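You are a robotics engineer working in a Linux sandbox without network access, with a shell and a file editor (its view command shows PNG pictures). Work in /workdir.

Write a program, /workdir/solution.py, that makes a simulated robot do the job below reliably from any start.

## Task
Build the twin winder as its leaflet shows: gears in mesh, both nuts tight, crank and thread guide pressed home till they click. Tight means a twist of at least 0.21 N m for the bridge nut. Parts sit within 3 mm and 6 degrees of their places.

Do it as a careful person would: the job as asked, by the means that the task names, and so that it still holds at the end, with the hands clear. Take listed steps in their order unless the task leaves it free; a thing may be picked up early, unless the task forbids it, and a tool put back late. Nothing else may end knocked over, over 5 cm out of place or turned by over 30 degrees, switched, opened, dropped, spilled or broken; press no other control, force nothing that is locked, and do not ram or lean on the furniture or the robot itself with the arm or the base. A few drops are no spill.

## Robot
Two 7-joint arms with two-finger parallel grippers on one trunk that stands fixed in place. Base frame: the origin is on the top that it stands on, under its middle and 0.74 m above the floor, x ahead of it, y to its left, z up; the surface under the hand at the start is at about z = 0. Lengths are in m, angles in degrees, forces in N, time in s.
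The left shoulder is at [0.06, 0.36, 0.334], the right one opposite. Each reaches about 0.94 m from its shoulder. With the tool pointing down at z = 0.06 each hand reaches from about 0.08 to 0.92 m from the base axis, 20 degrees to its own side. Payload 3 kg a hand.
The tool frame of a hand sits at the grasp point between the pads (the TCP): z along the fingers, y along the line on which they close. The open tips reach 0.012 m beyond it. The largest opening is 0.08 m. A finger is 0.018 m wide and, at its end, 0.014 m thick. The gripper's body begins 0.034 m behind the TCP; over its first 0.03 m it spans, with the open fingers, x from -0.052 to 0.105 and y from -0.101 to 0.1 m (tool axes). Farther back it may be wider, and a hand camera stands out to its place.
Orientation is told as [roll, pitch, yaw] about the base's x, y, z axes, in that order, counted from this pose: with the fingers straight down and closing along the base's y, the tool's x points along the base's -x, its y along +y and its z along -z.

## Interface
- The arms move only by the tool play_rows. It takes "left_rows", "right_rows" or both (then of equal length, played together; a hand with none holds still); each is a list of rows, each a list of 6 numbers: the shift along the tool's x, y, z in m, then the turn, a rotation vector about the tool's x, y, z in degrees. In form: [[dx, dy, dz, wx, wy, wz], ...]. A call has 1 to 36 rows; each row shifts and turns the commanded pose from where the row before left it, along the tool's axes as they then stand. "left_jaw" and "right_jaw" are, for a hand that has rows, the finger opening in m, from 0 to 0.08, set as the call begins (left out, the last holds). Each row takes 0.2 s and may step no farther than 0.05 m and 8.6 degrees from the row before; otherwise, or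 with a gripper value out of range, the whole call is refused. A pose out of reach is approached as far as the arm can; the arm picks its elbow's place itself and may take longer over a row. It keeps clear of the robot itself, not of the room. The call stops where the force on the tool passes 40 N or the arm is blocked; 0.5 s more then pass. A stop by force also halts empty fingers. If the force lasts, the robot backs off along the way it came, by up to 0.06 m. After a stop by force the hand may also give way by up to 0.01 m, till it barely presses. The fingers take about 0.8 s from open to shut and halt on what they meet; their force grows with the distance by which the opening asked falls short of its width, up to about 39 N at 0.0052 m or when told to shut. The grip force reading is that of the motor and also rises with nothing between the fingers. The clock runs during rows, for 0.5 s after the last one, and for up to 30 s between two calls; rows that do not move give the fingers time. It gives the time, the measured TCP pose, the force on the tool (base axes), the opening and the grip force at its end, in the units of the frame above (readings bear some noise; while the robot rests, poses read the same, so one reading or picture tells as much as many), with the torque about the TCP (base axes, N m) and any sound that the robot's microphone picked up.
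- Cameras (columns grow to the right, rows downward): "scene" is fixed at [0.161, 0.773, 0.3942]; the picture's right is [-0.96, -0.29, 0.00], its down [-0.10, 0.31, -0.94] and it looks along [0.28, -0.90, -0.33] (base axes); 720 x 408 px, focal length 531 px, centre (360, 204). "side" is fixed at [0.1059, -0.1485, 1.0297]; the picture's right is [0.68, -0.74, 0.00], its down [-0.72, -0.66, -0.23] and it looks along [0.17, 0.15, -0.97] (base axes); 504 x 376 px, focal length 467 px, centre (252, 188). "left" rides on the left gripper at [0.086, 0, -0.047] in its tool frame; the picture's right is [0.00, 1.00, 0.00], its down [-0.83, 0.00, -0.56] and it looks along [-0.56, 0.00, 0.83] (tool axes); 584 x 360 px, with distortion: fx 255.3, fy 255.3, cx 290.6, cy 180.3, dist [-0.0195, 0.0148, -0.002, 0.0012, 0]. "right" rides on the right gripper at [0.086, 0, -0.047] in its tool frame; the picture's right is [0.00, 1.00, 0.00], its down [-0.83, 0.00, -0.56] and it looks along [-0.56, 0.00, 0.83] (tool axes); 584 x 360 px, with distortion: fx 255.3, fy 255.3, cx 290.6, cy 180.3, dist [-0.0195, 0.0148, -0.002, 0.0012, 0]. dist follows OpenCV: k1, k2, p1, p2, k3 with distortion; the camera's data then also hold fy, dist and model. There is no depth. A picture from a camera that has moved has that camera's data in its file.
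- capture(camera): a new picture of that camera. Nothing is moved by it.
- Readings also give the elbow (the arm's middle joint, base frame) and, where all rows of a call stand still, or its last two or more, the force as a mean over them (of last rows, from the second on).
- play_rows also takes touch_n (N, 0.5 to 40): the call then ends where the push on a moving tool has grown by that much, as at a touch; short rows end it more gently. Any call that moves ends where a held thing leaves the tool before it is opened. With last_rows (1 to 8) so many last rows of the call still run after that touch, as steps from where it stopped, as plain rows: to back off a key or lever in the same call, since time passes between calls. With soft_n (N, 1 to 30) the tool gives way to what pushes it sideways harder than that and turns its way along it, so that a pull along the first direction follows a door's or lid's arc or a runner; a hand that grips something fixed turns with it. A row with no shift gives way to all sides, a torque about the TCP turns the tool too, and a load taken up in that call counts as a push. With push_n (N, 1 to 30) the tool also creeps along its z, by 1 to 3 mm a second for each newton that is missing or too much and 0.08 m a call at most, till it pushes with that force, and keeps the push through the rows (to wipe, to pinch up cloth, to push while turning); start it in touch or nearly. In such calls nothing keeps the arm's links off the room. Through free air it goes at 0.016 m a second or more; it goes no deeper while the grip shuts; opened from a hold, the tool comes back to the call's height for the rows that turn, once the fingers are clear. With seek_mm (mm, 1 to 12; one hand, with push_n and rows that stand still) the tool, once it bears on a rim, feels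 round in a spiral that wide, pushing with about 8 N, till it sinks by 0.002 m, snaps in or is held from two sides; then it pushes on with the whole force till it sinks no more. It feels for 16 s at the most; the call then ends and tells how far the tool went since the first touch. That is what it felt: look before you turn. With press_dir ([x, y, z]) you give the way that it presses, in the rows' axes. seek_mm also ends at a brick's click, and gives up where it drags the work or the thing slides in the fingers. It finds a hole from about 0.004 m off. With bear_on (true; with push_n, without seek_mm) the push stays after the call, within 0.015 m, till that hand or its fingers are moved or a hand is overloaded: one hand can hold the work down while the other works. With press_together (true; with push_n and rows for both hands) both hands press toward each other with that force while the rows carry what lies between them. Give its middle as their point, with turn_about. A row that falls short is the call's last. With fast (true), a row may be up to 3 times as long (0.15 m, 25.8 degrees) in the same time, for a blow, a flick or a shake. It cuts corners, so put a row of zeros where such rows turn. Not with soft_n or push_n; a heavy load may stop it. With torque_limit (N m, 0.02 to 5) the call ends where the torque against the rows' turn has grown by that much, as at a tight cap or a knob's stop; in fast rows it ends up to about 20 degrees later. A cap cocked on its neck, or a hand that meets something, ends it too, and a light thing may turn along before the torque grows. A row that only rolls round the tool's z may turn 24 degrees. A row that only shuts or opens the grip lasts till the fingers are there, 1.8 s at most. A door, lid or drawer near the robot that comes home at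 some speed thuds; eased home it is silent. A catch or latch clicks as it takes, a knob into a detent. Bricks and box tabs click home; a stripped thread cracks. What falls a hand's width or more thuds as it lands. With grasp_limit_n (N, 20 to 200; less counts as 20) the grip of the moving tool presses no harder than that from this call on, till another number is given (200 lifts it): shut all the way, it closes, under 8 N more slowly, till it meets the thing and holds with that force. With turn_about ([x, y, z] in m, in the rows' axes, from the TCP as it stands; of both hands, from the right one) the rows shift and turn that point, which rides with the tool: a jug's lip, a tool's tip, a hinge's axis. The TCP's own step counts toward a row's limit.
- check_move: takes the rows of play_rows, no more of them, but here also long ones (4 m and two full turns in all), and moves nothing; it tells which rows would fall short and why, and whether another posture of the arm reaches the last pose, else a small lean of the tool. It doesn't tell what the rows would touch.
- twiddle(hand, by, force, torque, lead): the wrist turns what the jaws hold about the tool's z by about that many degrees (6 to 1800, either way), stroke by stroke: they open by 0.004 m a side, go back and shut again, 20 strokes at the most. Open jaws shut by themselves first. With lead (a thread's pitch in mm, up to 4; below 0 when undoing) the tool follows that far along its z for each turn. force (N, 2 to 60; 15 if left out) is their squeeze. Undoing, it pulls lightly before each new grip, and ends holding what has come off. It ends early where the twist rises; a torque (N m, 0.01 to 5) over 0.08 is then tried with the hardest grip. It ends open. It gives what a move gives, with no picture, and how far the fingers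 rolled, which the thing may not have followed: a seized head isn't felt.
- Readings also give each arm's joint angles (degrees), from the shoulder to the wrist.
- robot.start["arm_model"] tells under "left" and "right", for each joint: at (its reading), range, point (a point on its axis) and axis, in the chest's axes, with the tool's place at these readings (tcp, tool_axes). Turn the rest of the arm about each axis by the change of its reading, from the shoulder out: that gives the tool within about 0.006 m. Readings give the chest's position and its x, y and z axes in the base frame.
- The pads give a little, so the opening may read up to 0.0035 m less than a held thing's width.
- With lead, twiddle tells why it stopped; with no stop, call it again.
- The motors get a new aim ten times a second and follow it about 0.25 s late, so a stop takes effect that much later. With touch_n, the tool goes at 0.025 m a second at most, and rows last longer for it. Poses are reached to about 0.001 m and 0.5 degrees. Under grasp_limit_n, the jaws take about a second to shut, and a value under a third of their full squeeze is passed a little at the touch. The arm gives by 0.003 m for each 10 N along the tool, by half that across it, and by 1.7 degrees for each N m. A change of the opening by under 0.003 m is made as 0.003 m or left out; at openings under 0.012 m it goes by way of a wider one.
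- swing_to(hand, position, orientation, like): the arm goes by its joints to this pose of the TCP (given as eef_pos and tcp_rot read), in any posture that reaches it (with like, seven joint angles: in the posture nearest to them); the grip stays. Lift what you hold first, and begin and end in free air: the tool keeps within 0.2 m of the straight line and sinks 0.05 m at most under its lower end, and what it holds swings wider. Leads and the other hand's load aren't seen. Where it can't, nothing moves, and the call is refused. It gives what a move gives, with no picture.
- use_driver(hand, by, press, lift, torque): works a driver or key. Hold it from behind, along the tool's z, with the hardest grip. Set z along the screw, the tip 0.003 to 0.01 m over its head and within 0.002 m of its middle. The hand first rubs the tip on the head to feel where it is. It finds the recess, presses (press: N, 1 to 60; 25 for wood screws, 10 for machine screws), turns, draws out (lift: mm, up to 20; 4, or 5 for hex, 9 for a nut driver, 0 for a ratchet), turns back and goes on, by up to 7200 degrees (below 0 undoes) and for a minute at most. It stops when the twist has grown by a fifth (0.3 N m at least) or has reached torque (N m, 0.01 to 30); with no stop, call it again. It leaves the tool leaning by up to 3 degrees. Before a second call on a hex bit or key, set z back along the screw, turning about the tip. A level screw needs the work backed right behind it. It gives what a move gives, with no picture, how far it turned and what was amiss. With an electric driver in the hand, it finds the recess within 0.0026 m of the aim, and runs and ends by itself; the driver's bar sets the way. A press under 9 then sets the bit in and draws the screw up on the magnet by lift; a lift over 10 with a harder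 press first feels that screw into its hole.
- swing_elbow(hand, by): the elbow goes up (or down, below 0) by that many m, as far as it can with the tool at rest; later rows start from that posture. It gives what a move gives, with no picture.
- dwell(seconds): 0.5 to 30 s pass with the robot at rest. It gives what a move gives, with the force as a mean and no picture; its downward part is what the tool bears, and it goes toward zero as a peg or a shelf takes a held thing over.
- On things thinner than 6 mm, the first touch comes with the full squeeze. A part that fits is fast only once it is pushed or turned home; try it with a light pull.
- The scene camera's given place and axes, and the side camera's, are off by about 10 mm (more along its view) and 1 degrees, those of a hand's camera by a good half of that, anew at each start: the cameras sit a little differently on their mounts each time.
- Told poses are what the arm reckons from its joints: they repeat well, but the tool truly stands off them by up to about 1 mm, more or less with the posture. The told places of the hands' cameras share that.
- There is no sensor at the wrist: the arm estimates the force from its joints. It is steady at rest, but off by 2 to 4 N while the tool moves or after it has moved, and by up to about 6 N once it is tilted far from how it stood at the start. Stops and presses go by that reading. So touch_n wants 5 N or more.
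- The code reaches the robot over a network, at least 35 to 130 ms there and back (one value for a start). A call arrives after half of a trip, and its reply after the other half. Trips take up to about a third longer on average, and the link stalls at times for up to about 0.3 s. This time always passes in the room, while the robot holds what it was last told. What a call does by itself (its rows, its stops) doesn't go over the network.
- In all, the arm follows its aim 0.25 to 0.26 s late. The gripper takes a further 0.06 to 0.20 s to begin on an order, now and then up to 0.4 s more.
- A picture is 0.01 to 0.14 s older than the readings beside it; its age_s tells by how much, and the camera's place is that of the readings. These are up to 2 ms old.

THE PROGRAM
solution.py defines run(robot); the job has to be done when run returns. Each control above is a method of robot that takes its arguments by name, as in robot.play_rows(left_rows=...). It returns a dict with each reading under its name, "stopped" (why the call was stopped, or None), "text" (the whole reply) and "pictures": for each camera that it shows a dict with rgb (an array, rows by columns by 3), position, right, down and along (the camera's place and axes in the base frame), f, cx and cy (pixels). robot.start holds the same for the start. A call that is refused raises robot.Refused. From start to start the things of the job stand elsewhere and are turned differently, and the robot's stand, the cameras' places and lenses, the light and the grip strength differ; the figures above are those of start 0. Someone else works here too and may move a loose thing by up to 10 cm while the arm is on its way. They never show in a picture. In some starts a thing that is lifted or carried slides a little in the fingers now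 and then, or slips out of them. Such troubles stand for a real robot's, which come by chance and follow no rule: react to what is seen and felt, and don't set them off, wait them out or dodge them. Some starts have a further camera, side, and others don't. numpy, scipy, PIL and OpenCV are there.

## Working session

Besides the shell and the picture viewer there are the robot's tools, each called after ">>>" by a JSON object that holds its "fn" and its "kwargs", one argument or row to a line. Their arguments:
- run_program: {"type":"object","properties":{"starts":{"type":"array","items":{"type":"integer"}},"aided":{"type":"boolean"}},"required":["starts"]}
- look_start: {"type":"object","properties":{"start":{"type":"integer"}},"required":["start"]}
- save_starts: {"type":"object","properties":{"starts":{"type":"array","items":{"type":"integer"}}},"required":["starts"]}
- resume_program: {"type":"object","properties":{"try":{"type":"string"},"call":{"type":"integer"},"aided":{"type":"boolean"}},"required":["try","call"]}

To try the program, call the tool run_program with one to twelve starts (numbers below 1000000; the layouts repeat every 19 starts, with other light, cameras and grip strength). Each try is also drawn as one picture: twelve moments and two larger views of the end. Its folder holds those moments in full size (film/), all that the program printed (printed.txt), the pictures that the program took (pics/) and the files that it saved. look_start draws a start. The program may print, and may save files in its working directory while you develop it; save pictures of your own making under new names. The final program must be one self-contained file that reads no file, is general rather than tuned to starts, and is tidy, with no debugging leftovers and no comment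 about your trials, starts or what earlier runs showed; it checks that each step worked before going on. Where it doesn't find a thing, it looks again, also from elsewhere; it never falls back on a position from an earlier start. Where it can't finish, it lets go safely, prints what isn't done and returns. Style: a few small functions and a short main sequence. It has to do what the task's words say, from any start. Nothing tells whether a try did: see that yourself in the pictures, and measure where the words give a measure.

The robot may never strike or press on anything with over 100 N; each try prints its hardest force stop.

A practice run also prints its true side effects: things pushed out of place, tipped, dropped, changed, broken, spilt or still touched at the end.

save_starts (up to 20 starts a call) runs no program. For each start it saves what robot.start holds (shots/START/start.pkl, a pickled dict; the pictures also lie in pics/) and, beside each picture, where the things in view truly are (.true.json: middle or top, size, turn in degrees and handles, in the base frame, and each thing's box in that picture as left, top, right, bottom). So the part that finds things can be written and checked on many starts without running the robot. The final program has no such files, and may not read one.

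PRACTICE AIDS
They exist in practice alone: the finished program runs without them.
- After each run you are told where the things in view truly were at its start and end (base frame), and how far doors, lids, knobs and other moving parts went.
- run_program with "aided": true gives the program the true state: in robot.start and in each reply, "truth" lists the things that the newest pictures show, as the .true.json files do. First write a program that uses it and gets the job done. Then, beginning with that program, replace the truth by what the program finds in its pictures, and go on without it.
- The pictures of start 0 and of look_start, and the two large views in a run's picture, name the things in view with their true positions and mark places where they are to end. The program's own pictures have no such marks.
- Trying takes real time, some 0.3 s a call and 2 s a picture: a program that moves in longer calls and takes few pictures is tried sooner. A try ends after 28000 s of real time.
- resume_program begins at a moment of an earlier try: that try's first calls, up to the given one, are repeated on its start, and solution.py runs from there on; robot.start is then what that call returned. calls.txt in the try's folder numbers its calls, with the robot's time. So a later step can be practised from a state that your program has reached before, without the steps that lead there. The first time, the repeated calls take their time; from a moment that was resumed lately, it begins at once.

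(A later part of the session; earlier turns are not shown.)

```bash
cd /workdir && cat src/a_geom.py src/d_see.py src/g_robot.py src/h_bench.py
```

```text
"""Builds the twin winder. Lengths are in mm, angles in degrees, poses are 4 x 4 matrices."""
import contextlib
import copy
import functools
import itertools
import operator
from dataclasses import dataclass

import cv2
import numpy as np
from scipy import ndimage
from scipy.spatial.transform import Rotation

# ---------------------------------------------------------------- poses


def shift(x=0.0, y=0.0, z=0.0):
    pose = np.eye(4)
    pose[:3, 3] = x, y, z
    return pose


def turn(x=0.0, y=0.0, z=0.0):
    """The pose of a rotation vector."""
    pose = np.eye(4)
    pose[:3, :3] = cv2.Rodrigues(np.radians([x, y, z]))[0]
    return pose


def rotvec(pose):
    axis = (pose - pose.mT)[..., [2, 0, 1], [1, 2, 0]]
    angle = np.arctan2(norm(axis, axis=-1), np.linalg.trace(pose[..., :3, :3]) - 1)
    return unit(axis) * np.degrees(angle)[..., None]


def nudge(step):
    return shift(*step[:3]) @ turn(*step[3:])


def apply(pose, points):
    return points @ pose[..., :3, :3].mT + pose[..., None, :3, 3]


def unit(vectors):
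    return vectors / (norm(vectors, axis=-1, keepdims=True) + 1e-9)


def tilt_of(pose):
    return np.degrees(np.arccos(np.clip(pose[..., 2, 2], -1, 1)))


def yaw_of(pose):
    return np.degrees(np.arctan2(pose[1, 0], pose[0, 0]))


def wrapped(angle, period=360.0):
    return (angle + period / 2) % period - period / 2


inv, norm, first = np.linalg.inv, np.linalg.norm, operator.itemgetter(0)
FLIP = turn(y=180)

# ---------------------------------------------------------------- seeing


class View:
    """An undistorted picture with the camera's pose. `screens` are the shapes that may hide things in it."""

    def __init__(self, picture, arm):
        self.lens = np.array([[picture["f"], 0, picture["cx"]],
                              [0, picture.get("fy", picture["f"]), picture["cy"]], [0, 0, 1]])
        self.size = picture["rgb"].shape[1::-1]
        maps = cv2.initUndistortRectifyMap(self.lens, np.array(picture.get("dist", np.zeros(5)), float), None,
                                           self.lens, self.size, cv2.CV_32FC1)
        self.rgb = cv2.remap(np.ascontiguousarray(picture["rgb"]), *maps, cv2.INTER_CUBIC,
                             borderMode=cv2.BORDER_REPLICATE)
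        self.log = np.log(cv2.GaussianBlur(self.rgb.astype(np.float32), (0, 0), 0.6) + 40)
        self.told = shift(*np.multiply(picture["position"], 1000))
        axes = np.transpose([picture["right"], picture["down"], picture["along"]])
        self.told[:3, :3] = Rotation.from_matrix(axes).as_matrix()
        self.screens = []
        self.correct(arm)

    def correct(self, arm):
        self.pose, self.palette = arm.told_error @ self.told @ arm.mount_error, arm.palette

    def pixels(self, in_camera):
        return (in_camera @ self.lens.T)[..., :2] / np.maximum(in_camera[..., 2:], 1e-3)

    def project(self, points):
        return self.pixels(apply(inv(self.pose), points))

    def on_level(self, pixels, level):
        rays = np.c_[pixels, np.ones(len(pixels))] @ inv(self.lens).T @ self.pose[:3, :3].T
        return self.pose[:3, 3] + rays * (level - self.pose[2, 3]) / np.minimum(rays[:, 2:], -0.01)

    def paints(self):
        return self.palette[tuple(cv2.split(cv2.GaussianBlur(self.rgb, (0, 0), 0.6) // 4))]

    def blurred(self, image=None):
        """This view with its picture, or another in its place, blurred enough to smooth a gear's teeth."""
        view = copy.copy(self)
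        view.log = cv2.GaussianBlur(self.log if image is None else image, (0, 0), 1.6)
        return view

    def shows(self, points, screens=()):
        pixels = self.project(points)
        shown = ((pixels > 4) & (pixels < np.subtract(self.size, 5))).all(-1)
        for shape, pose in [*self.screens, *screens]:
            local = apply(inv(pose), np.r_[points[shown], [self.pose[:3, 3]]])
            shown[shown] = ~shape.hides(local[:-1], local[-1])
        return shown


def sample(image, pixels):
    """Image values at an array of places that has two leading axes."""
    return cv2.remap(image, pixels.astype(np.float32), None, cv2.INTER_LINEAR, borderMode=cv2.BORDER_REPLICATE)


def palette_for(mat_colour):
    """A table of the likeliest paint for every colour, for a camera that shows the mat in this log colour."""
    colours = np.log(np.indices((64, 64, 64)).transpose(1, 2, 3, 0) * 4 + 41.5) - mat_colour
    colours = colours @ [[1 / 3, 1, 0.5], [1 / 3, -1, 0.5], [1 / 3, 0, -1]]
    return np.argmax([(8 + (((colours - paint[:3]) / paint[3:]) ** 2).sum(-1)) ** -6 / np.prod(paint[3:])
                      for paint in PAINTS.values()], 0).astype(np.uint8)


def outline_in(view, shape, pose, screens=()):
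    """The shape's visible edge points (in its own frame), their pixels and their normals in the picture."""
    relative = inv(view.pose) @ pose
    points, tangents = shape.contour(inv(relative)[:3, 3])
    shown = view.shows(apply(pose, points), screens)
    points, tangents = points[shown], tangents[shown]
    pixels = view.pixels(apply(relative, points))
    along = unit(view.pixels(apply(relative, points + 0.1 * tangents)) - pixels)
    return points, pixels, along[:, ::-1] * [1, -1]


def nearest_edges(view, pixels, normals, reach):
    """How far along each normal the best edge lies, and how clear it is."""
    steps = np.arange(-reach - 1, reach + 1.1, 0.5)
    profile = sample(view.log, pixels[:, None] + steps[:, None] * normals[:, None])
    slope = norm(profile[:, 2:] - profile[:, :-2], axis=-1)
    before, peak, after = slope[:, :-2], slope[:, 1:-1], slope[:, 2:]
    clear = (peak >= before) * (peak > after) * peak ** 2 / (peak ** 2 + 0.05 ** 2)
    best = np.arange(len(pixels)), (clear * np.exp(-(steps[2:-2] / reach) ** 2)).argmax(1)
    between = 0.25 * (after - before)[best] / np.maximum((2 * peak - before - after)[best], 1e-6)
    return steps[2:-2][best[1]] + np.clip(between, -0.25, 0.25), clear[best]


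def fit(shape, views, model, spread, reaches, screens=(), start=0.0):
    """Finds the numbers for which model(numbers, view), the shape's pose, lies on the pictures' edges.

    `spread` tells how far from zero each number is expected, `reaches` how far to look for edges in each round.
    """
    spread = np.array(spread, float)
    numbers = np.zeros(len(spread)) + start
    for reach in reaches:
        slopes, misses, weights = [np.zeros((0, len(spread)))], [[]], [[]]
        for view in views:
            points, pixels, normals = outline_in(view, shape, model(numbers, view), screens)
            if len(points):
                varied = np.array([model(numbers + 0.01 * step, view) for step in np.eye(len(spread))])
                slopes.append(((view.project(apply(varied, points)) - pixels) * normals).sum(-1).T / 0.01)
                miss, clear = nearest_edges(view, pixels, normals, reach)
                misses.append(miss)
                weights.append(clear)
        slopes, misses, weights = map(np.concatenate, (slopes, misses, weights))
        step = np.zeros(len(spread))
        for tolerance in (reach, reach / 2, reach / 4, reach / 4):
            weighed = slopes.T * weights / (1 + ((misses - slopes @ step) / tolerance) ** 2) ** 2 / reach ** 2
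            step = np.linalg.solve(weighed @ slopes + np.diag(spread ** -2), weighed @ misses - numbers / spread ** 2)
        numbers = numbers + step
    return numbers


def likeness(shape, pose, views, screens=()):
    """From 0 to 1: how well the pictures' edges and paints bear out that the shape is there."""
    edges, paints = [np.zeros(5)], [[0]]
    for view in views:
        _, pixels, normals = outline_in(view, shape, pose, screens)
        if len(pixels):
            miss, clear = nearest_edges(view, pixels, normals, 2.5)
            edges.append(clear * np.exp(-(miss / 1.5) ** 2))
        points, paint = shape.surface((inv(pose) @ view.pose)[:3, 3], pose[2, :3])
        shown = view.shows(apply(pose, points), screens)
        columns, rows = view.project(apply(pose, points[shown])).round().astype(int).T
        paints.append(view.paints[rows, columns] == paint[shown])
    return np.concatenate(edges).mean() * min(1, 0.5 + 1.2 * np.concatenate(paints).mean())


def closest_views(views, point, count):
    views = [view for view in views if view.shows(point[None])[0]]
    return sorted(views, key=lambda view: norm(view.pose[:3, 3] - point))[:count]


class PaintCloud:
    """For each small cell over the table: the share of the views that show each paint there."""
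    CELL, CORNER, CELLS = 2.5, np.array([-60, -640, -2.5]), (280, 480, 36)

    def __init__(self, views, ground):
        self.ground = ground(np.mgrid[:self.CELLS[0], :self.CELLS[1], :1].T[0] * self.CELL + self.CORNER)
        votes = np.zeros((*self.CELLS[::-1], PART_PAINTS + 1), np.uint8)
        for view in views:
            grid = np.mgrid[3:view.size[0]:6, 3:view.size[1]:6].T
            open_table = view.shows(view.on_level(grid.reshape(-1, 2), 0)).reshape(grid.shape[:2])
            usable = cv2.resize(cv2.erode(open_table.astype(np.uint8), None), view.size)
            marks = np.dstack([view.paints == paint for paint in range(PART_PAINTS)] + [usable]) * usable[..., None]
            for level, layer in enumerate(votes):
                to_picture = view.lens @ (inv(view.pose) @ shift(*self.CORNER) @ shift(z=level * self.CELL))[:3]
                layer += cv2.warpPerspective(marks, to_picture[:, [0, 1, 3]] * [self.CELL, self.CELL, 1],
                                             self.CELLS[:2], flags=cv2.WARP_INVERSE_MAP | cv2.INTER_NEAREST)
        for layer in votes:
            layer[:] = layer * np.float32(255) / (layer[..., -1:] + np.float32(1))
        self.shares = votes

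    def cells(self, points):
        cells = np.clip((points - self.CORNER) / self.CELL + 0.5, 0, np.subtract(self.CELLS, 1)).astype(int)
        return cells[..., 2], cells[..., 1], cells[..., 0]

    def lumps(self, paint, radius):
        """The places where the paint is thick over about that radius, the thickest first."""
        shares = ndimage.uniform_filter(self.shares[..., paint], (2, 3, 3))
        thick = cv2.GaussianBlur((shares.max(0) / 255) ** 3, (0, 0), 0.6 * radius / self.CELL)
        rows, columns = np.nonzero((thick == ndimage.maximum_filter(thick, 11)) & (thick > 0.06))
        cells = np.c_[columns, rows, np.average(np.indices((self.CELLS[2], len(rows)))[0], 0,
                                                (shares[:, rows, columns] + 1.0) ** 8)]
        return cells[np.argsort(-thick[rows, columns])] * self.CELL + self.CORNER

    def rise(self, points):
        """How far each set of points has to go up to rest on the ground."""
        return (self.ground[self.cells(points)[1:]] - points[..., 2]).max(-1)

    def best_pose(self, shape, place, turns):
        """The resting pose near the place in which the shape's upper faces best match the paints, and how well."""
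        skin = shape.skin[np.linspace(0, len(shape.skin) - 1, 80).astype(int)]
        turns = turns @ shift(*-shape.centre[0])
        points = apply(turns, skin[:, :3] - skin[:, 3:6])[:, None]
        rims = apply(turns, shape.rims[::3, :3])[:, None]
        weights = np.clip(turns[:, None, 2, :3] @ skin[:, 3:6].T + 0.3, 0, 1)
        places = np.tile(place, (len(turns), 1))
        for stride in (4.5, 1.5) if shape.radius[0] < 20 else (22, 6, 1.5):
            places = places[:, None] + stride * flat_grid(2)
            places[..., 2] += self.rise(places[:, :, None] + rims)
            shares = self.shares[(*self.cells(places[:, :, None] + points), shape.paints[skin[:, 6].astype(int)])]
            scores = (shares * weights).sum(-1) / weights.sum(-1) / 255
            places = places[np.arange(len(turns)), scores.argmax(1)]
        best = scores.max(1).argmax()
        return scores.max(), shift(*places[best]) @ turns[best]


def flat_grid(count):
    return np.mgrid[-count:count + 1, -count:count + 1, :1].reshape(3, -1).T.astype(float)


def best_shift(shape, pose, views, offsets, screens=()):
    """The pose, shifted by that offset which puts most of its outline on edges."""
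    scores = np.zeros(len(offsets))
    for view in views:
        points, _, normals = outline_in(view, shape, pose, screens)
        if len(points):
            pixels = view.project(apply(pose, points) + offsets[:, None])
            across, along = (((sample(view.log, pixels + step) - sample(view.log, pixels - step)) ** 2).sum(-1)
                             for step in (normals, normals[:, ::-1] * [1, -1]))
            scores += (across / (across + 4 * along + 0.1 ** 2)).sum(1)
    return shift(*offsets[np.argmax(scores - 1e-3 * norm(offsets, axis=1))]) @ pose

# ---------------------------------------------------------------- driving one arm

REST = np.array([0, -8, 0, 143, 0, 50, 0])
# Bends of shoulder, elbow and wrist that hold the hand high over the table.
RAISED = ((-14, 129, 65), (12, 103, 65), (-30, 148, 55), (-25, 105, 75))


class Setback(Exception):
    """A step did not work out as planned."""


class Arm:
    """An arm's readings and moves. `aim` is the pose last commanded, `load` the part in its fingers."""

    def __init__(self, robot, side):
        self.robot, self.side = robot, side
        self.mount_error, self.told_error, self.heard = np.eye(4), np.eye(4), ""
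        self.palette = self.load = self.in_hand = self.grasp = self.other = None
        self.knocks = 0
        chest = shift(*np.multiply(robot.start["chest position"], 1000))
        chest[:3, :3] = Rotation.from_matrix(np.transpose(robot.start["chest axes"])).as_matrix()
        self.chain = Chain(robot.start["arm_model"][side], chest)
        self.outward = np.sign(self.chain.foot[1, 3])
        self.read(robot.start)

    def read(self, reply, aim=None):
        """Takes in a call's readings, and tells whether the call ran to its end."""
        self.reply, self.joints = reply, np.array(reply[f"{self.side}_joint angles"])
        self.gap = reply[f"{self.side}_finger_gap"] * 1000
        self.tool = shift(*np.multiply(reply[f"{self.side}_eef_pos"], 1000))
        self.tool[:3, :3] = Rotation.from_euler("xyz", reply[f"{self.side}_tcp_rot"], degrees=True).as_matrix()
        self.tool = self.told_error @ self.tool @ FLIP
        self.heard += str(reply.get("heard", ""))
        ended = not reply["stopped"] and "out of reach" not in reply["text"]
        self.aim = aim if ended and aim is not None else self.tool
        return ended

    def lag(self):
        """What to add to an aim to make up for how far the tool falls short of it."""
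        return self.aim @ inv(self.tool)

    def turned(self, angle):
        """The tool's pose after a turn about the load's axis."""
        return self.tool @ self.in_hand @ turn(z=angle) @ inv(self.in_hand)

    def parked(self):
        return self.tool[1, 3] * self.outward > 480 and abs(self.joints - REST)[1:].max() < 10

    def rest(self, work=np.eye(4)):
        """A posture out of the other arm's way. Where that works near this shoulder, it faces right away."""
        x, y = (self.chain.foot - work)[:2, 3]
        if np.hypot(x, y) > 280 and self.parked():
            return self.joints
        bearing = 70 if np.hypot(x, y) > 280 else np.clip(np.degrees(np.arctan2(y * self.outward, x)) % 360, 70, 158)
        return np.r_[bearing * self.outward * round(self.chain.axes[0, 2]), REST[1:]]

    def move(self, *targets, step=11.0, jaw=None, wait=0, **options):
        """Goes straight from pose to pose, by at most `step` a row, then waits so many rows. Tells whether it arrived."""
        rows = []
        for start, end in itertools.pairwise([self.aim, *targets]):
            way = inv(start) @ end
            count = int(max(norm(way[:3, 3]) / step, norm(rotvec(way)) / min(8, 2 * step))) + 1
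            spin = rotvec(way) / count
            rows += [[*(turn(*-i * spin)[:3, :3] @ way[:3, 3] / count / 1000), *spin] for i in range(count)]
        rows = np.r_[rows, np.zeros((wait, 6))].tolist()
        if jaw is not None:
            options[f"{self.side}_jaw"] = float(np.clip(jaw, 0, 80)) / 1000
        if "push_n" in options:
            options["press_dir"] = (-self.aim[2, :3]).tolist()
        for at in range(0, len(rows), 36):
            reply = self.robot.play_rows(**{f"{self.side}_rows": rows[at:at + 36]}, **options)
            if not self.read(reply, None if "push_n" in options else targets[-1]):
                return False
        return True

    def swing(self, joints):
        """Goes to the posture by the joints, or else by rows along the same way. Tells whether it arrived."""
        tools = self.chain.tools(np.linspace(self.joints, joints, 13))
        angles = Rotation.from_matrix((tools[-1] @ FLIP)[:3, :3]).as_euler("xyz", degrees=True)
        try:
            self.read(self.robot.swing_to(hand=self.side, position=(tools[-1, :3, 3] / 1000).tolist(),
                                          orientation=angles.tolist(), like=joints.tolist()), self.told_error @ tools[-1])
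        except self.robot.Refused:
            self.move(*self.told_error @ tools[1:]); log("  by rows", joints.round(), self.joints)
        if any(word in str(self.reply["stopped"]) for word in ("force", "blocked")):
            self.knocks += 1
            raise Setback(f"the {self.side} arm met something on its way")
        return norm((self.tool - tools[-1])[:3] * [50, 50, 50, 1]) < 8

    def view(self):
        view = View(self.robot.capture(camera=self.side)["pictures"][self.side], self)
        view.screens.append((fingers(round(self.gap)), self.tool))
        return view

# ---------------------------------------------------------------- the bench: what stands where, and how to get about


class Bench:
    """Both arms and all that is known about the things in front of them."""

    def __init__(self, robot):
        self.robot, self.arms = robot, [Arm(robot, side) for side in SIDES]
        self.arms[0].other, self.arms[1].other = self.arms[::-1]
        self.plate, self.parts = None, [Part(*step) for step in STEPS]

    def clicked(self):
        return any(sound in arm.heard for sound in ("click", "snap") for arm in self.arms)

    def furniture(self):
        room = [(TABLE, np.eye(4)), (BEYOND, shift(y=1150)), (BEYOND, shift(y=-1150)), *self.tall_things()]
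        return room if self.plate is None else [*room, (CLOTH, self.plate), (CORNER, self.plate)]

    def tall_things(self):
        body = [(TRUNK, np.eye(4)), *((FOOT, arm.chain.foot) for arm in self.arms)]
        return body if self.plate is None else [*body, (LEAFLET, self.plate @ LEAFLET_POSE)]

    def things(self, *but):
        kit = [] if self.plate is None else [(shape, self.plate) for shape in (MAT, HOLDERS, PLATE)]
        return kit + [(part.shape, part.pose) for part in self.parts if part.pose is not None and part not in but]

    def around(self, point, radius, *but):
        """What stands on the table or the mat within that radius of the point."""
        return [(shape, pose) for shape, pose in self.things(*but)[1:] + self.tall_things()
                if shape.distance(apply(inv(pose), point[None]))[0] < radius]

    def ground(self, points):
        """The height of the table, the mat or a holder under each point."""
        x, y, _ = np.moveaxis(apply(inv(self.plate), points), -1, 0)
        return np.max([high[2] * ((x > low[0]) & (x < high[0]) & (y > low[1]) & (y < high[1]))
                       for shape in (MAT, HOLDERS) for low, high in zip(shape.low, shape.high)], 0)

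    def room(self, arm, joints, other_joints):
        return np.minimum(arm.chain.own_room(joints, self.furniture()),
                          arm.chain.shared_room(joints, arm.other.chain, np.atleast_2d(other_joints)))

    def postures(self, arm, paths, other_joints):
        """For each path of tool poses: how awkward it is at best, and the posture at its start."""
        seeds = arm.chain.seeds(paths[:, -1])
        chosen, costs = [seeds.reshape(-1, 7)], []
        for poses in np.repeat(paths, seeds.shape[1], 0).swapaxes(0, 1)[::-1]:
            joints, reached = arm.chain.solve(poses, chosen[-1], *((9, 0) if costs else (22, 0.15)))
            room = self.room(arm, joints, other_joints)
            strain = (10 / arm.chain.margin(joints).min(1)) ** 2 + (10 / np.maximum(room, 1)) ** 2
            costs.append(np.where(reached & (room > 2), strain + abs(joints[:, [2, 4]]).sum(1) / 100, np.inf))
            chosen.append(joints)
        costs = np.max(costs, 0).reshape(seeds.shape[:2])
        best = np.arange(len(paths)), costs.argmin(1)
        return costs[best], chosen[-1].reshape(seeds.shape)[best]

    def gaps(self, arm, joints):
        """How much room the arm and its load have to spare in each of the postures."""
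        tools = arm.chain.tools(joints)
        moving = hand_at(tools, arm.gap) + ([(arm.load.shape, tools @ arm.in_hand)] if arm.load else [])
        standing = [*self.furniture(), (TABLE, shift(z=80)), *self.things(arm.load), *hand_at(arm.other.tool, arm.other.gap)]
        return np.minimum(self.room(arm, joints, arm.other.joints), clearance(moving, standing) - 5)

    def routes(self, arm, goal):
        """The free ways to a posture, straight or by raised ones, the shortest first."""
        @functools.cache
        def is_free(start, end):
            count = 10 + int(abs(stops[end] - stops[start]).max() / 5)
            gaps = self.gaps(arm, np.linspace(stops[start], stops[end], count, endpoint=False))
            return (gaps > np.minimum(0, gaps[0] - 2 + np.arange(count))).all()

        straight = np.linspace(arm.joints, goal, 5)
        tools = arm.chain.tools(straight)
        tools[:, 2, 3] = 330
        raised = np.r_[arm.chain.solve(tools, straight, 6)[0],
                       [[joints[0] + joints[2], lean, 0, elbow, 0, wrist, joints[6]] for lean, elbow, wrist in RAISED
                        for joints in (*straight[::2], straight[2] * (np.arange(7) == 6))]]
        stops = np.vstack([arm.joints, raised[self.gaps(arm, raised) > 3], goal])
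        routes = [[0, *by, -1] for count in range(3) for by in itertools.permutations(range(1, len(stops) - 1), count)]
        for route in sorted(routes, key=lambda route: (norm(np.diff(stops[route], axis=0), axis=1) + 50).sum()):
            if all(is_free(*leg) for leg in sorted(itertools.pairwise(route), key=min)):
                yield np.vstack([arm.chain.stages(*leg) for leg in itertools.pairwise(stops[route])])

    def travel(self, arm, joints):
        for attempt in (1, 2, 4):
            routes = list(itertools.islice(self.routes(arm, joints), attempt))
            if abs(joints - arm.joints).max() < 1 or routes and all(map(arm.swing, routes[-1])):
                return
            log("NOWAY", arm.side, len(routes), arm.joints.round(), joints.round(), arm.other.joints.round())
        raise Setback(f"the {arm.side} arm found no way")

    def park(self, arm, work=np.eye(4)):
        """Clears the arm away from the place of work, after the other one if that stands in its way."""
        if next(self.routes(arm, arm.rest(work)), None) is None:
            self.travel(arm.other, arm.other.rest())
        self.travel(arm, arm.rest(work))

    def send(self, arm, joints, work):
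        self.park(arm.other, work)
        self.travel(arm, joints)

    def view(self, arm):
        view = arm.view()
        view.screens += self.tall_things() + hand_at(arm.other.tool, arm.other.gap)
        return view

    def look(self, arm, point, distance, bearing, slant=34):
        """A view of the point, as nearly as can be towards that bearing and at that slant from straight down."""
        offsets = np.array(list(itertools.product(range(-180, 180, 20), (0, -15, 15), (0, 40, 100))))
        tools = np.array([shift(*point) @ turn(z=bearing + yaw) @ turn(y=34 - slant + pitch) @ FLIP
                          @ shift(*-CAMERA_AT - (distance + more) * CAMERA_ALONG) for yaw, pitch, more in offsets])
        standing = [*self.furniture(), (TABLE, shift(z=PARTS_TOP)), *hand_at(arm.other.tool, arm.other.gap)]
        free = clearance(hand_at(tools, arm.gap), standing, 20) >= 20
        costs, joints = self.postures(arm, tools[:, None], arm.other.joints)
        costs = np.where(free, costs + norm(offsets / [40, 20, 60], axis=1), np.inf)
        if costs.min() == np.inf:
            raise Setback(f"the {arm.side} arm cannot look there")
        self.travel(arm, joints[costs.argmin()])
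        return self.view(arm)
```

```bash
cd /workdir && cat src/i_survey.py harness.py; cat t48.py | head -60; cat t34.py | head -30
```

```text
# ---------------------------------------------------------------- finding the plate and the parts


def blue_patch(view):
    """The mask of the largest blue area."""
    red, _, blue = cv2.split(view.log)
    blueness = blue - red - np.median(blue - red)
    mask = ndimage.binary_opening(blueness > 0.6 * np.percentile(blueness, 99), iterations=2)
    labels, _ = ndimage.label(mask)
    return ndimage.binary_fill_holes(labels == np.bincount(labels[mask], minlength=2)[1:].argmax() + 1)


def rough_plate(view):
    """Where the blue patch puts the plate, or None if it has not the plate's size."""
    points = view.on_level(np.argwhere(blue_patch(view).T), PLATE_TOP)
    centre, sides, angle = cv2.minAreaRect(points[:, :2].astype(np.float32))
    if np.allclose(sorted(sides), (120, 240), atol=40):
        return shift(*centre) @ turn(z=wrapped(angle + 90 * (sides[0] > sides[1]), 180))
    return None


def find_plate(bench):
    for (x, y), arm in itertools.product(((330, 0), (330, 200), (500, 0), (500, 200)), bench.arms):
        bench.park(arm.other)
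        bench.plate = rough_plate(bench.look(arm, (x, y * arm.outward, 0), 450, -60 * arm.outward))
        if bench.plate is not None:
            return
    raise Setback("the base plate is not to be seen")


def mat_colour(views, plate):
    points = np.array([(x, y, MAT_TOP) for x in range(-135, 150, 20) for y in range(-340, 350, 20)])
    points = apply(plate, points[HOLDERS.distance(points) > 15])
    return np.median(np.vstack([sample(view.log, view.project(points)[None])[0][view.shows(points)] for view in views]), 0)


def calibrate(bench, arm):
    """Learns from views of the plate how the arm's camera sits on its mount and how it shows colours."""
    def plate_as_seen(x, view):
        return view.told @ inv(view.told @ nudge(x[:6])) @ level @ nudge(x[6:])

    looks = ((-170, 250, 34), (-140, 230, 10), (-110, 330, 58), (-80, 240, 34), (-50, 230, 8), (-10, 320, 55),
             (25, 230, 12), (70, 250, 34))
    views = [bench.look(arm, bench.plate[:3, 3], distance, bearing * arm.outward, slant) for bearing, distance, slant in looks]
    level = shift(*bench.plate[:2, 3]) @ turn(z=yaw_of(bench.plate))
    patches = [view.blurred(np.dstack(3 * [blue_patch(view)]).astype(np.float32)) for view in views if view.pose[2, 2] > -0.92]
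    spread = [5, 5, 15, 0.7, 0.7, 0.7, 20, 20, 1.5, 0.05, 0.05, 3]
    found = fit(PLATE, patches, plate_as_seen, spread, [40, 30, 20, 12, 8])
    found = fit(PLATE, views, plate_as_seen, spread, [10, 8, 6, 5, 4, 3, 3, 2, 2, 2], start=found)
    seen = level @ nudge(found[6:])
    if arm.other.palette is None:
        bench.plate = shift(*seen[:2, 3]) @ turn(z=yaw_of(seen))
    arm.mount_error, arm.told_error = nudge(found[:6]), shift(*(bench.plate - seen)[:3, 3])
    arm.palette = palette_for(mat_colour(views, bench.plate))
    arm.read(arm.reply)
    for view in views:
        view.correct(arm)
    return views


def tour(bench, arm):
    """Views of the table from all round, as far as this arm gives them."""
    views = []
    for x, y, bearing in ((-130, -100, -150), (-170, -250, -130), (60, -250, -70), (100, 0, -30), (110, 250, 10),
                          (20, 330, 90), (-60, 400, 170), (-150, 200, -170), (-60, 170, -100)):
        point = (bench.plate[0, 3] + x, bench.plate[1, 3] / 2 + y * arm.outward - 30, 0)
        with contextlib.suppress(Setback):
            views.append(bench.look(arm, point, 310, bearing * arm.outward))
    return views


def middle_of(shape, pose):
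    return apply(pose, shape.middle[None])[0]


def refit(shape, pose, views, reaches, screens):
    pivot = shift(*middle_of(shape, pose))
    spread = [4, 4, 0.3, 0.1, 0.1, 10] if tilt_of(pose) % 179 < 1.1 else [4, 4, 3, 15, 15, 15]
    found = fit(shape, views, lambda x, _: pivot @ nudge(x) @ inv(pivot) @ pose, spread, reaches, screens)
    return pivot @ nudge(found) @ inv(pivot) @ pose


def settle(shape, pose, views, screens):
    """A resting part's pose, refined on the pictures' edges, after its likeness."""
    if others := [pose @ turn(z=angle) for angle in shape.near_misses]:
        pose = max(pose, *others, key=lambda other: likeness(shape, other, views[:3], screens))
    pose = refit(shape, pose, views, [3, 2.5, 2, 1.5], screens)
    return likeness(shape, pose, views, screens), pose


def shake_down(shape, pose, views, screens, tries):
    """The best pose that the part settles to from this one and from some near it."""
    random, blurred = np.random.default_rng(0), [view.blurred() for view in views]
    best = settle(shape, pose, views, screens)
    for shake in random.normal(0, [2, 2, 1, 12, 12, 20], (tries, 6)) * (np.arange(tries) > 0)[:, None]:
        pivot = shift(*apply(best[1], shape.centre)[0])
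        pose = refit(shape.toothless, pivot @ nudge(shake) @ inv(pivot) @ best[1], blurred, [10, 8, 6, 4], screens)
        best = max(best, settle(shape, pose, views, screens), key=first)
        if not 0.35 < best[0] < 0.7:
            break
    return best


def turns_at(shape, tilt):
    """Sets of ways in which the shape may lie at this tilt, each set going once round the vertical."""
    yaws = range(0, 360 if tilt % 180 or shape.period > 90 else 1, 15 if shape.size < 100 else 4)
    rolls = range(0, 360 if tilt % 180 and shape.period > 90 else 1, 90)
    return [np.array([turn(z=yaw) @ turn(y=tilt) @ turn(z=roll) for yaw in yaws]) for roll in rolls]


def upturned(shape, pose, cloud):
    """The poses, none or one, in which a round part would rest with its wheel there but its ends swapped."""
    pose = pose @ shift(*shape.centre[0]) @ FLIP @ shift(*-shape.centre[0])
    rise = cloud.rise(apply(pose, shape.rims[:, :3]))
    return [shift(z=rise) @ pose] if abs(rise) < 6 and shape.period < 360 and not shape.reversible else []


def sightings(bench, shape, cloud, views, tilts):
    """For each lump of its paint that nothing known explains: how well the shape fits there, and its pose."""
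    for place in cloud.lumps(shape.paints[0], min(shape.radius[0], 25)):
        close, known = closest_views(views, place, 6), bench.around(place, 70)
        astray = MAT.distance(apply(inv(bench.plate), place[None]))[0] > 160 or place[2] > 72
        if astray or len(close) < 2 or bench.around(place, 2):
            continue
        guesses = [cloud.best_pose(shape, place, turns) for tilt in tilts for turns in turns_at(shape, tilt)]
        found = []
        for _, pose in sorted((guess for guess in guesses if guess[0] > 0.22), key=first)[-4:]:
            offsets = 1.5 * flat_grid(4 + int(min(shape.radius[0], 30) / 3.5))
            offsets[:, 2] = cloud.rise(apply(pose, shape.rims[:, :3]) + offsets[:, None])
            pose = best_shift(shape.toothless, pose, close if shape.toothless is shape else map(View.blurred, close), offsets, known)
            found += [shake_down(shape, start, close, known, 1 + 7 * any(tilts)) for start in (pose, *upturned(shape, pose, cloud))]
        if found:
            yield max(found, key=first)


def recognise(bench, views):
    """Finds the parts whose poses are not known: those that stand upright first, as most do."""
    cloud, found = PaintCloud(views, bench.ground), []
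    for tilts, least in (([0], 0.6), ([25, 45, 70, 90, 105, 120, 145, 180], 0.48)):
        for shape in dict.fromkeys(part.shape for part in bench.parts if part.pose is None):
            found += [(*sighting, shape) for sighting in sightings(bench, shape, cloud, views, tilts)]
        for score, pose, shape in sorted(found, key=first, reverse=True):
            missing = [part for part in bench.parts if part.pose is None and part.shape is shape]
            if missing and score > least and clearance([(shape, pose[None])], bench.things()[3:])[0] > -3:
                missing[0].pose = pose; missing[0].score = score
    return found


def survey(bench):
    find_plate(bench)
    views = []
    for arm in bench.arms:
        bench.park(arm.other)
        views += calibrate(bench, arm) + tour(bench, arm)
    bar = next(part for part in bench.parts if part.kind == "bar")
    sleepers = bench.plate @ shift(125, 0, 19)
    score, pose = settle(bar.shape, sleepers, closest_views(views, sleepers[:3, 3], 6), [])
    bar.pose = pose if score > 0.6 else None
    recognise(bench, views)
    return views


def look_round(bench, point):
    """Views of the point from all sides, by the arm that is at work or else by the other."""
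    views = []
    for arm in sorted(bench.arms, key=Arm.parked):
        if len(views) < 4:
            bench.park(arm.other, shift(*point))
            for bearing in range(-160, 180, 60):
                with contextlib.suppress(Setback):
                    views.append(bench.look(arm, point, 250, bearing * arm.outward, 28))
    return views
"dev only: logging robot proxy, checkpoints, survey cache"
from dv import *
import os,re
T0=time.time()
def short(t):
    for a,b in ((r'; the commanded pose[^|]*',''),(r'stops so far[^|]*',''),(r'the force on the tool changed by as much as was asked','touch'),(r'stopped in row (\d+) \((left|right) hand\)',r'STOP \1'),(r'the (left|right) tool went since the first touch','went')): t=re.sub(a,b,t)
    return t
class Proxy:
    def __init__(s,r): s._r=r; s.start=r.start; s.Refused=r.Refused; s.n=0; s.quiet=False
    def __getattr__(s,k):
        f=getattr(s._r,k)
        def g(**a):
            s.n+=1
            try: r=f(**a)
            except s.Refused as e: log(f'    #{s.n} {k} REFUSED',e); s.n-=1; raise
            if k=='capture': log(f'    #{s.n} capture',a['camera']); return r
            h=a.get('hand') or ('left' if 'left_rows' in a else 'right')
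            o={x:(round(y,4) if isinstance(y,float) else y) for x,y in a.items() if x not in('hand','position','orientation','like','press_dir',h+'_rows')}
            extra=short(' | '.join(l for l in r['text'].split('\n') if not re.match(r'(time|left_|right_|chest |(left|right) joints allow)',l)))
            log(f"    #{s.n} t{r['time']} w{time.time()-T0:.0f} {k[:5]} {h[0]}",o or '',np.multiply(r[h+'_eef_pos'],1000),'F',r[h+'_force'],'gap',round(r[h+'_finger_gap']*1000,1),extra[:400],*([r[h+'_joint angles'][6]] if k=='twiddle' else []))
            if k=='swing_to' and abs(np.subtract(r[h+'_joint angles'],a['like'])).max()>15: log('    posture differs',np.round(a['like']),r[h+'_joint angles'])
            return r
        return g
def startno(): return int(re.search(r'start(\d+)',os.getcwd()).group(1))
def state(b):
    return dict(model=b.robot.start['arm_model'],plate=b.plate,n=b.robot.n,
      parts=[{k:v for k,v in vars(p).items() if k not in('shape','tried','place')} for p in b.parts],
      arms=[{k:(b.parts.index(v) if k=='load' and v else v) for k,v in vars(a).items() if k not in('robot','other','chain','reply')} for a in b.arms])
def restore(b,s,full=True):
    b.plate=s['plate']
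    for p,d in zip(b.parts,s['parts']): vars(p).update(d); p.shape=SHAPES[p.kind]; p.fit=FITS[p.kind]
    for a,d in zip(b.arms,s['arms']):
        if full:
            vars(a).update(d); a.load=None if d['load'] is None else b.parts[d['load']]
        else: a.mount_error,a.palette,a.told_error=d['mount_error'],d['palette'],d['told_error']; a.read(a.reply)
def checkpoint(b,name=''):
    pickle.dump(state(b),open(f'ck_{b.robot.n}.pkl','wb')); log('== CHECKPOINT',b.robot.n,name)
import dv; dv.checkpoint=checkpoint
def begin(robot,resume=None):
    r=Proxy(robot)
    if resume:
        s=pickle.load(open(f'/workdir/runs/{resume[0]}/ck_{resume[1]}.pkl','rb'))
        base=pickle.load(open('/workdir/cache/start%d.pkl'%startno(),'rb'))
        r.start={**base,**{k:v for k,v in robot.start.items()}}; r.n=s['n']; b=Bench(r); restore(b,s); return b
    os.makedirs('/workdir/cache',exist_ok=True)
    pickle.dump({k:v for k,v in robot.start.items() if k!='pictures'},open('/workdir/cache/start%d.pkl'%startno(),'wb'))
    b=Bench(r); f='/workdir/cache/survey%d.pkl'%startno()
    if os.path.exists(f): restore(b,pickle.load(open(f,'rb')),False)
    else:
        V=survey(b); pickle.dump(state(b),open(f,'wb'))
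        pickle.dump({a.side:(a.mount_error,b.plate,[dict(rgb=x.rgb,lens=x.lens,told=a.told_error@x.told,screens=[p for s,p in x.screens if s is not LEAFLET]) for x in V if x.palette is a.palette]) for a in b.arms},open('survey.pkl','wb'))
        for a in b.arms: log('mount',P(a.mount_error),a.told_error[:3,3])
        log('plate',P(b.plate))
    for p in b.parts: log('part',p.kind,None if p.pose is None else P(p.pose),round(getattr(p,'score',0),2))
    return b
from t34 import *
import types,dv
dv.keep=lambda *a:0; dv.log=lambda *a:0
def new(arm, view, swing):
    def slid(x):
        return arm.tool @ nudge(x) @ arm.in_hand
    def settled(sink):
        start = np.r_[-sink * arm.tool[2, :3], 0, 0, 0]
        spread = [3, 3, 3, 1, 3, 3] if sink else [3, 3, 0.1, 0.5, swing, 3]
        x = start + fit(shape, [view], lambda x, _: slid(start + x), spread, [6, 4, 3, 2, 2, 2])
        return likeness(shape, slid(x), [view]) - 0.06 * (sink > 0), x
    shape = arm.load.shape
    R=list(map(settled,(0,3,6))); arm.in_hand = nudge(max(R,key=first)[1]) @ arm.in_hand
    return np.array([r[0] for r in R]),max(R,key=first)[1]
N=0
for run,s in [('034',s) for s in (35,42,41,36,39,40,43,44,45,46,47,49)]+[('026',s) for s in (27,37,19,26,28,29,31,32,33,34)]:
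    T=open(f'runs/{run}_start{s}/log.txt').read(); g=0
    for d in sl(run,s):
        if d['kind']=='guide':
            g+=1
            if g>2: continue
        mk=lambda:types.SimpleNamespace(tool=d['tool'],in_hand=d['in_hand'],load=types.SimpleNamespace(shape=d['shape']))
        a,b=mk(),mk(); sight_load(a,d['view']); sc,x=new(b,d['view'],8 if d['kind']=='guide' else 2); N+=1
        ends=np.array([[0,0,0],[0,0,d['shape'].high.max(0)[2]]]); foot=ends[[apply(d['tool']@d['in_hand'],ends)[:,2].argmin()]]
        e=(apply(b.in_hand,foot)-apply(a.in_hand,foot))[0]
        if norm(e)>0.6:
            seg=T.split(f"#{d['n']} capture")[1].split('capture')[0]
            print(s,d['n'],d['kind'],'new-old',e.round(1),'x',x[[0,2,4]].round(1),sc,re.findall(r'height (\S+)',seg))
print(N)
from harness import *
def sl(run,s,kind=None):
    out=[]
    pal={a['side']:a['palette'] for a in pickle.load(open(f'cache/survey{s}.pkl','rb'))['arms']}
    for f in sorted(glob.glob(f'runs/{run}_start{s}/sl_*.pkl'),key=lambda f:int(re.search(r'sl_(\d+)',f)[1])):
        d=pickle.load(open(f,'rb'))
        if kind and kind not in d['kind']: continue
        v=View.__new__(View); v.rgb=cv2.imdecode(d.pop('jpg'),1); v.lens=d['lens']; v.pose=d['pose']; v.size=v.rgb.shape[1::-1]; v.palette=pal[d['side']]
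        v.log=np.log(cv2.GaussianBlur(v.rgb.astype(np.float32),(0,0),.6)+40); v.screens=[(fingers(round(d['gap'])),d['tool'])]
        d['view']=v; d['n']=int(re.search(r'sl_(\d+)',f)[1]); d['shape']=SHAPES[d['kind']]; out.append(d)
    return out
def show(d,pose=None,half=55,k=3):
    pose=d['tool']@d['in_hand'] if pose is None else pose
    return overlay(d['view'],[(d['shape'],pose)],middle_of(d['shape'],d['tool']@d['in_hand']),half,k)
if __name__=='__main__':
    A=sl('026',27,'guide'); B=sl('026',37,'guide'); C=sl('026',28,'guide')
    print([d['n'] for d in A],[d['n'] for d in B],[d['n'] for d in C])
    ims=[show(d,half=75,k=3)[:,90:-90] for d in (A[1],A[-1],B[2],B[18],C[1])]
    cv2.imwrite('v/a.png',np.hstack(ims)[...,::-1])
```

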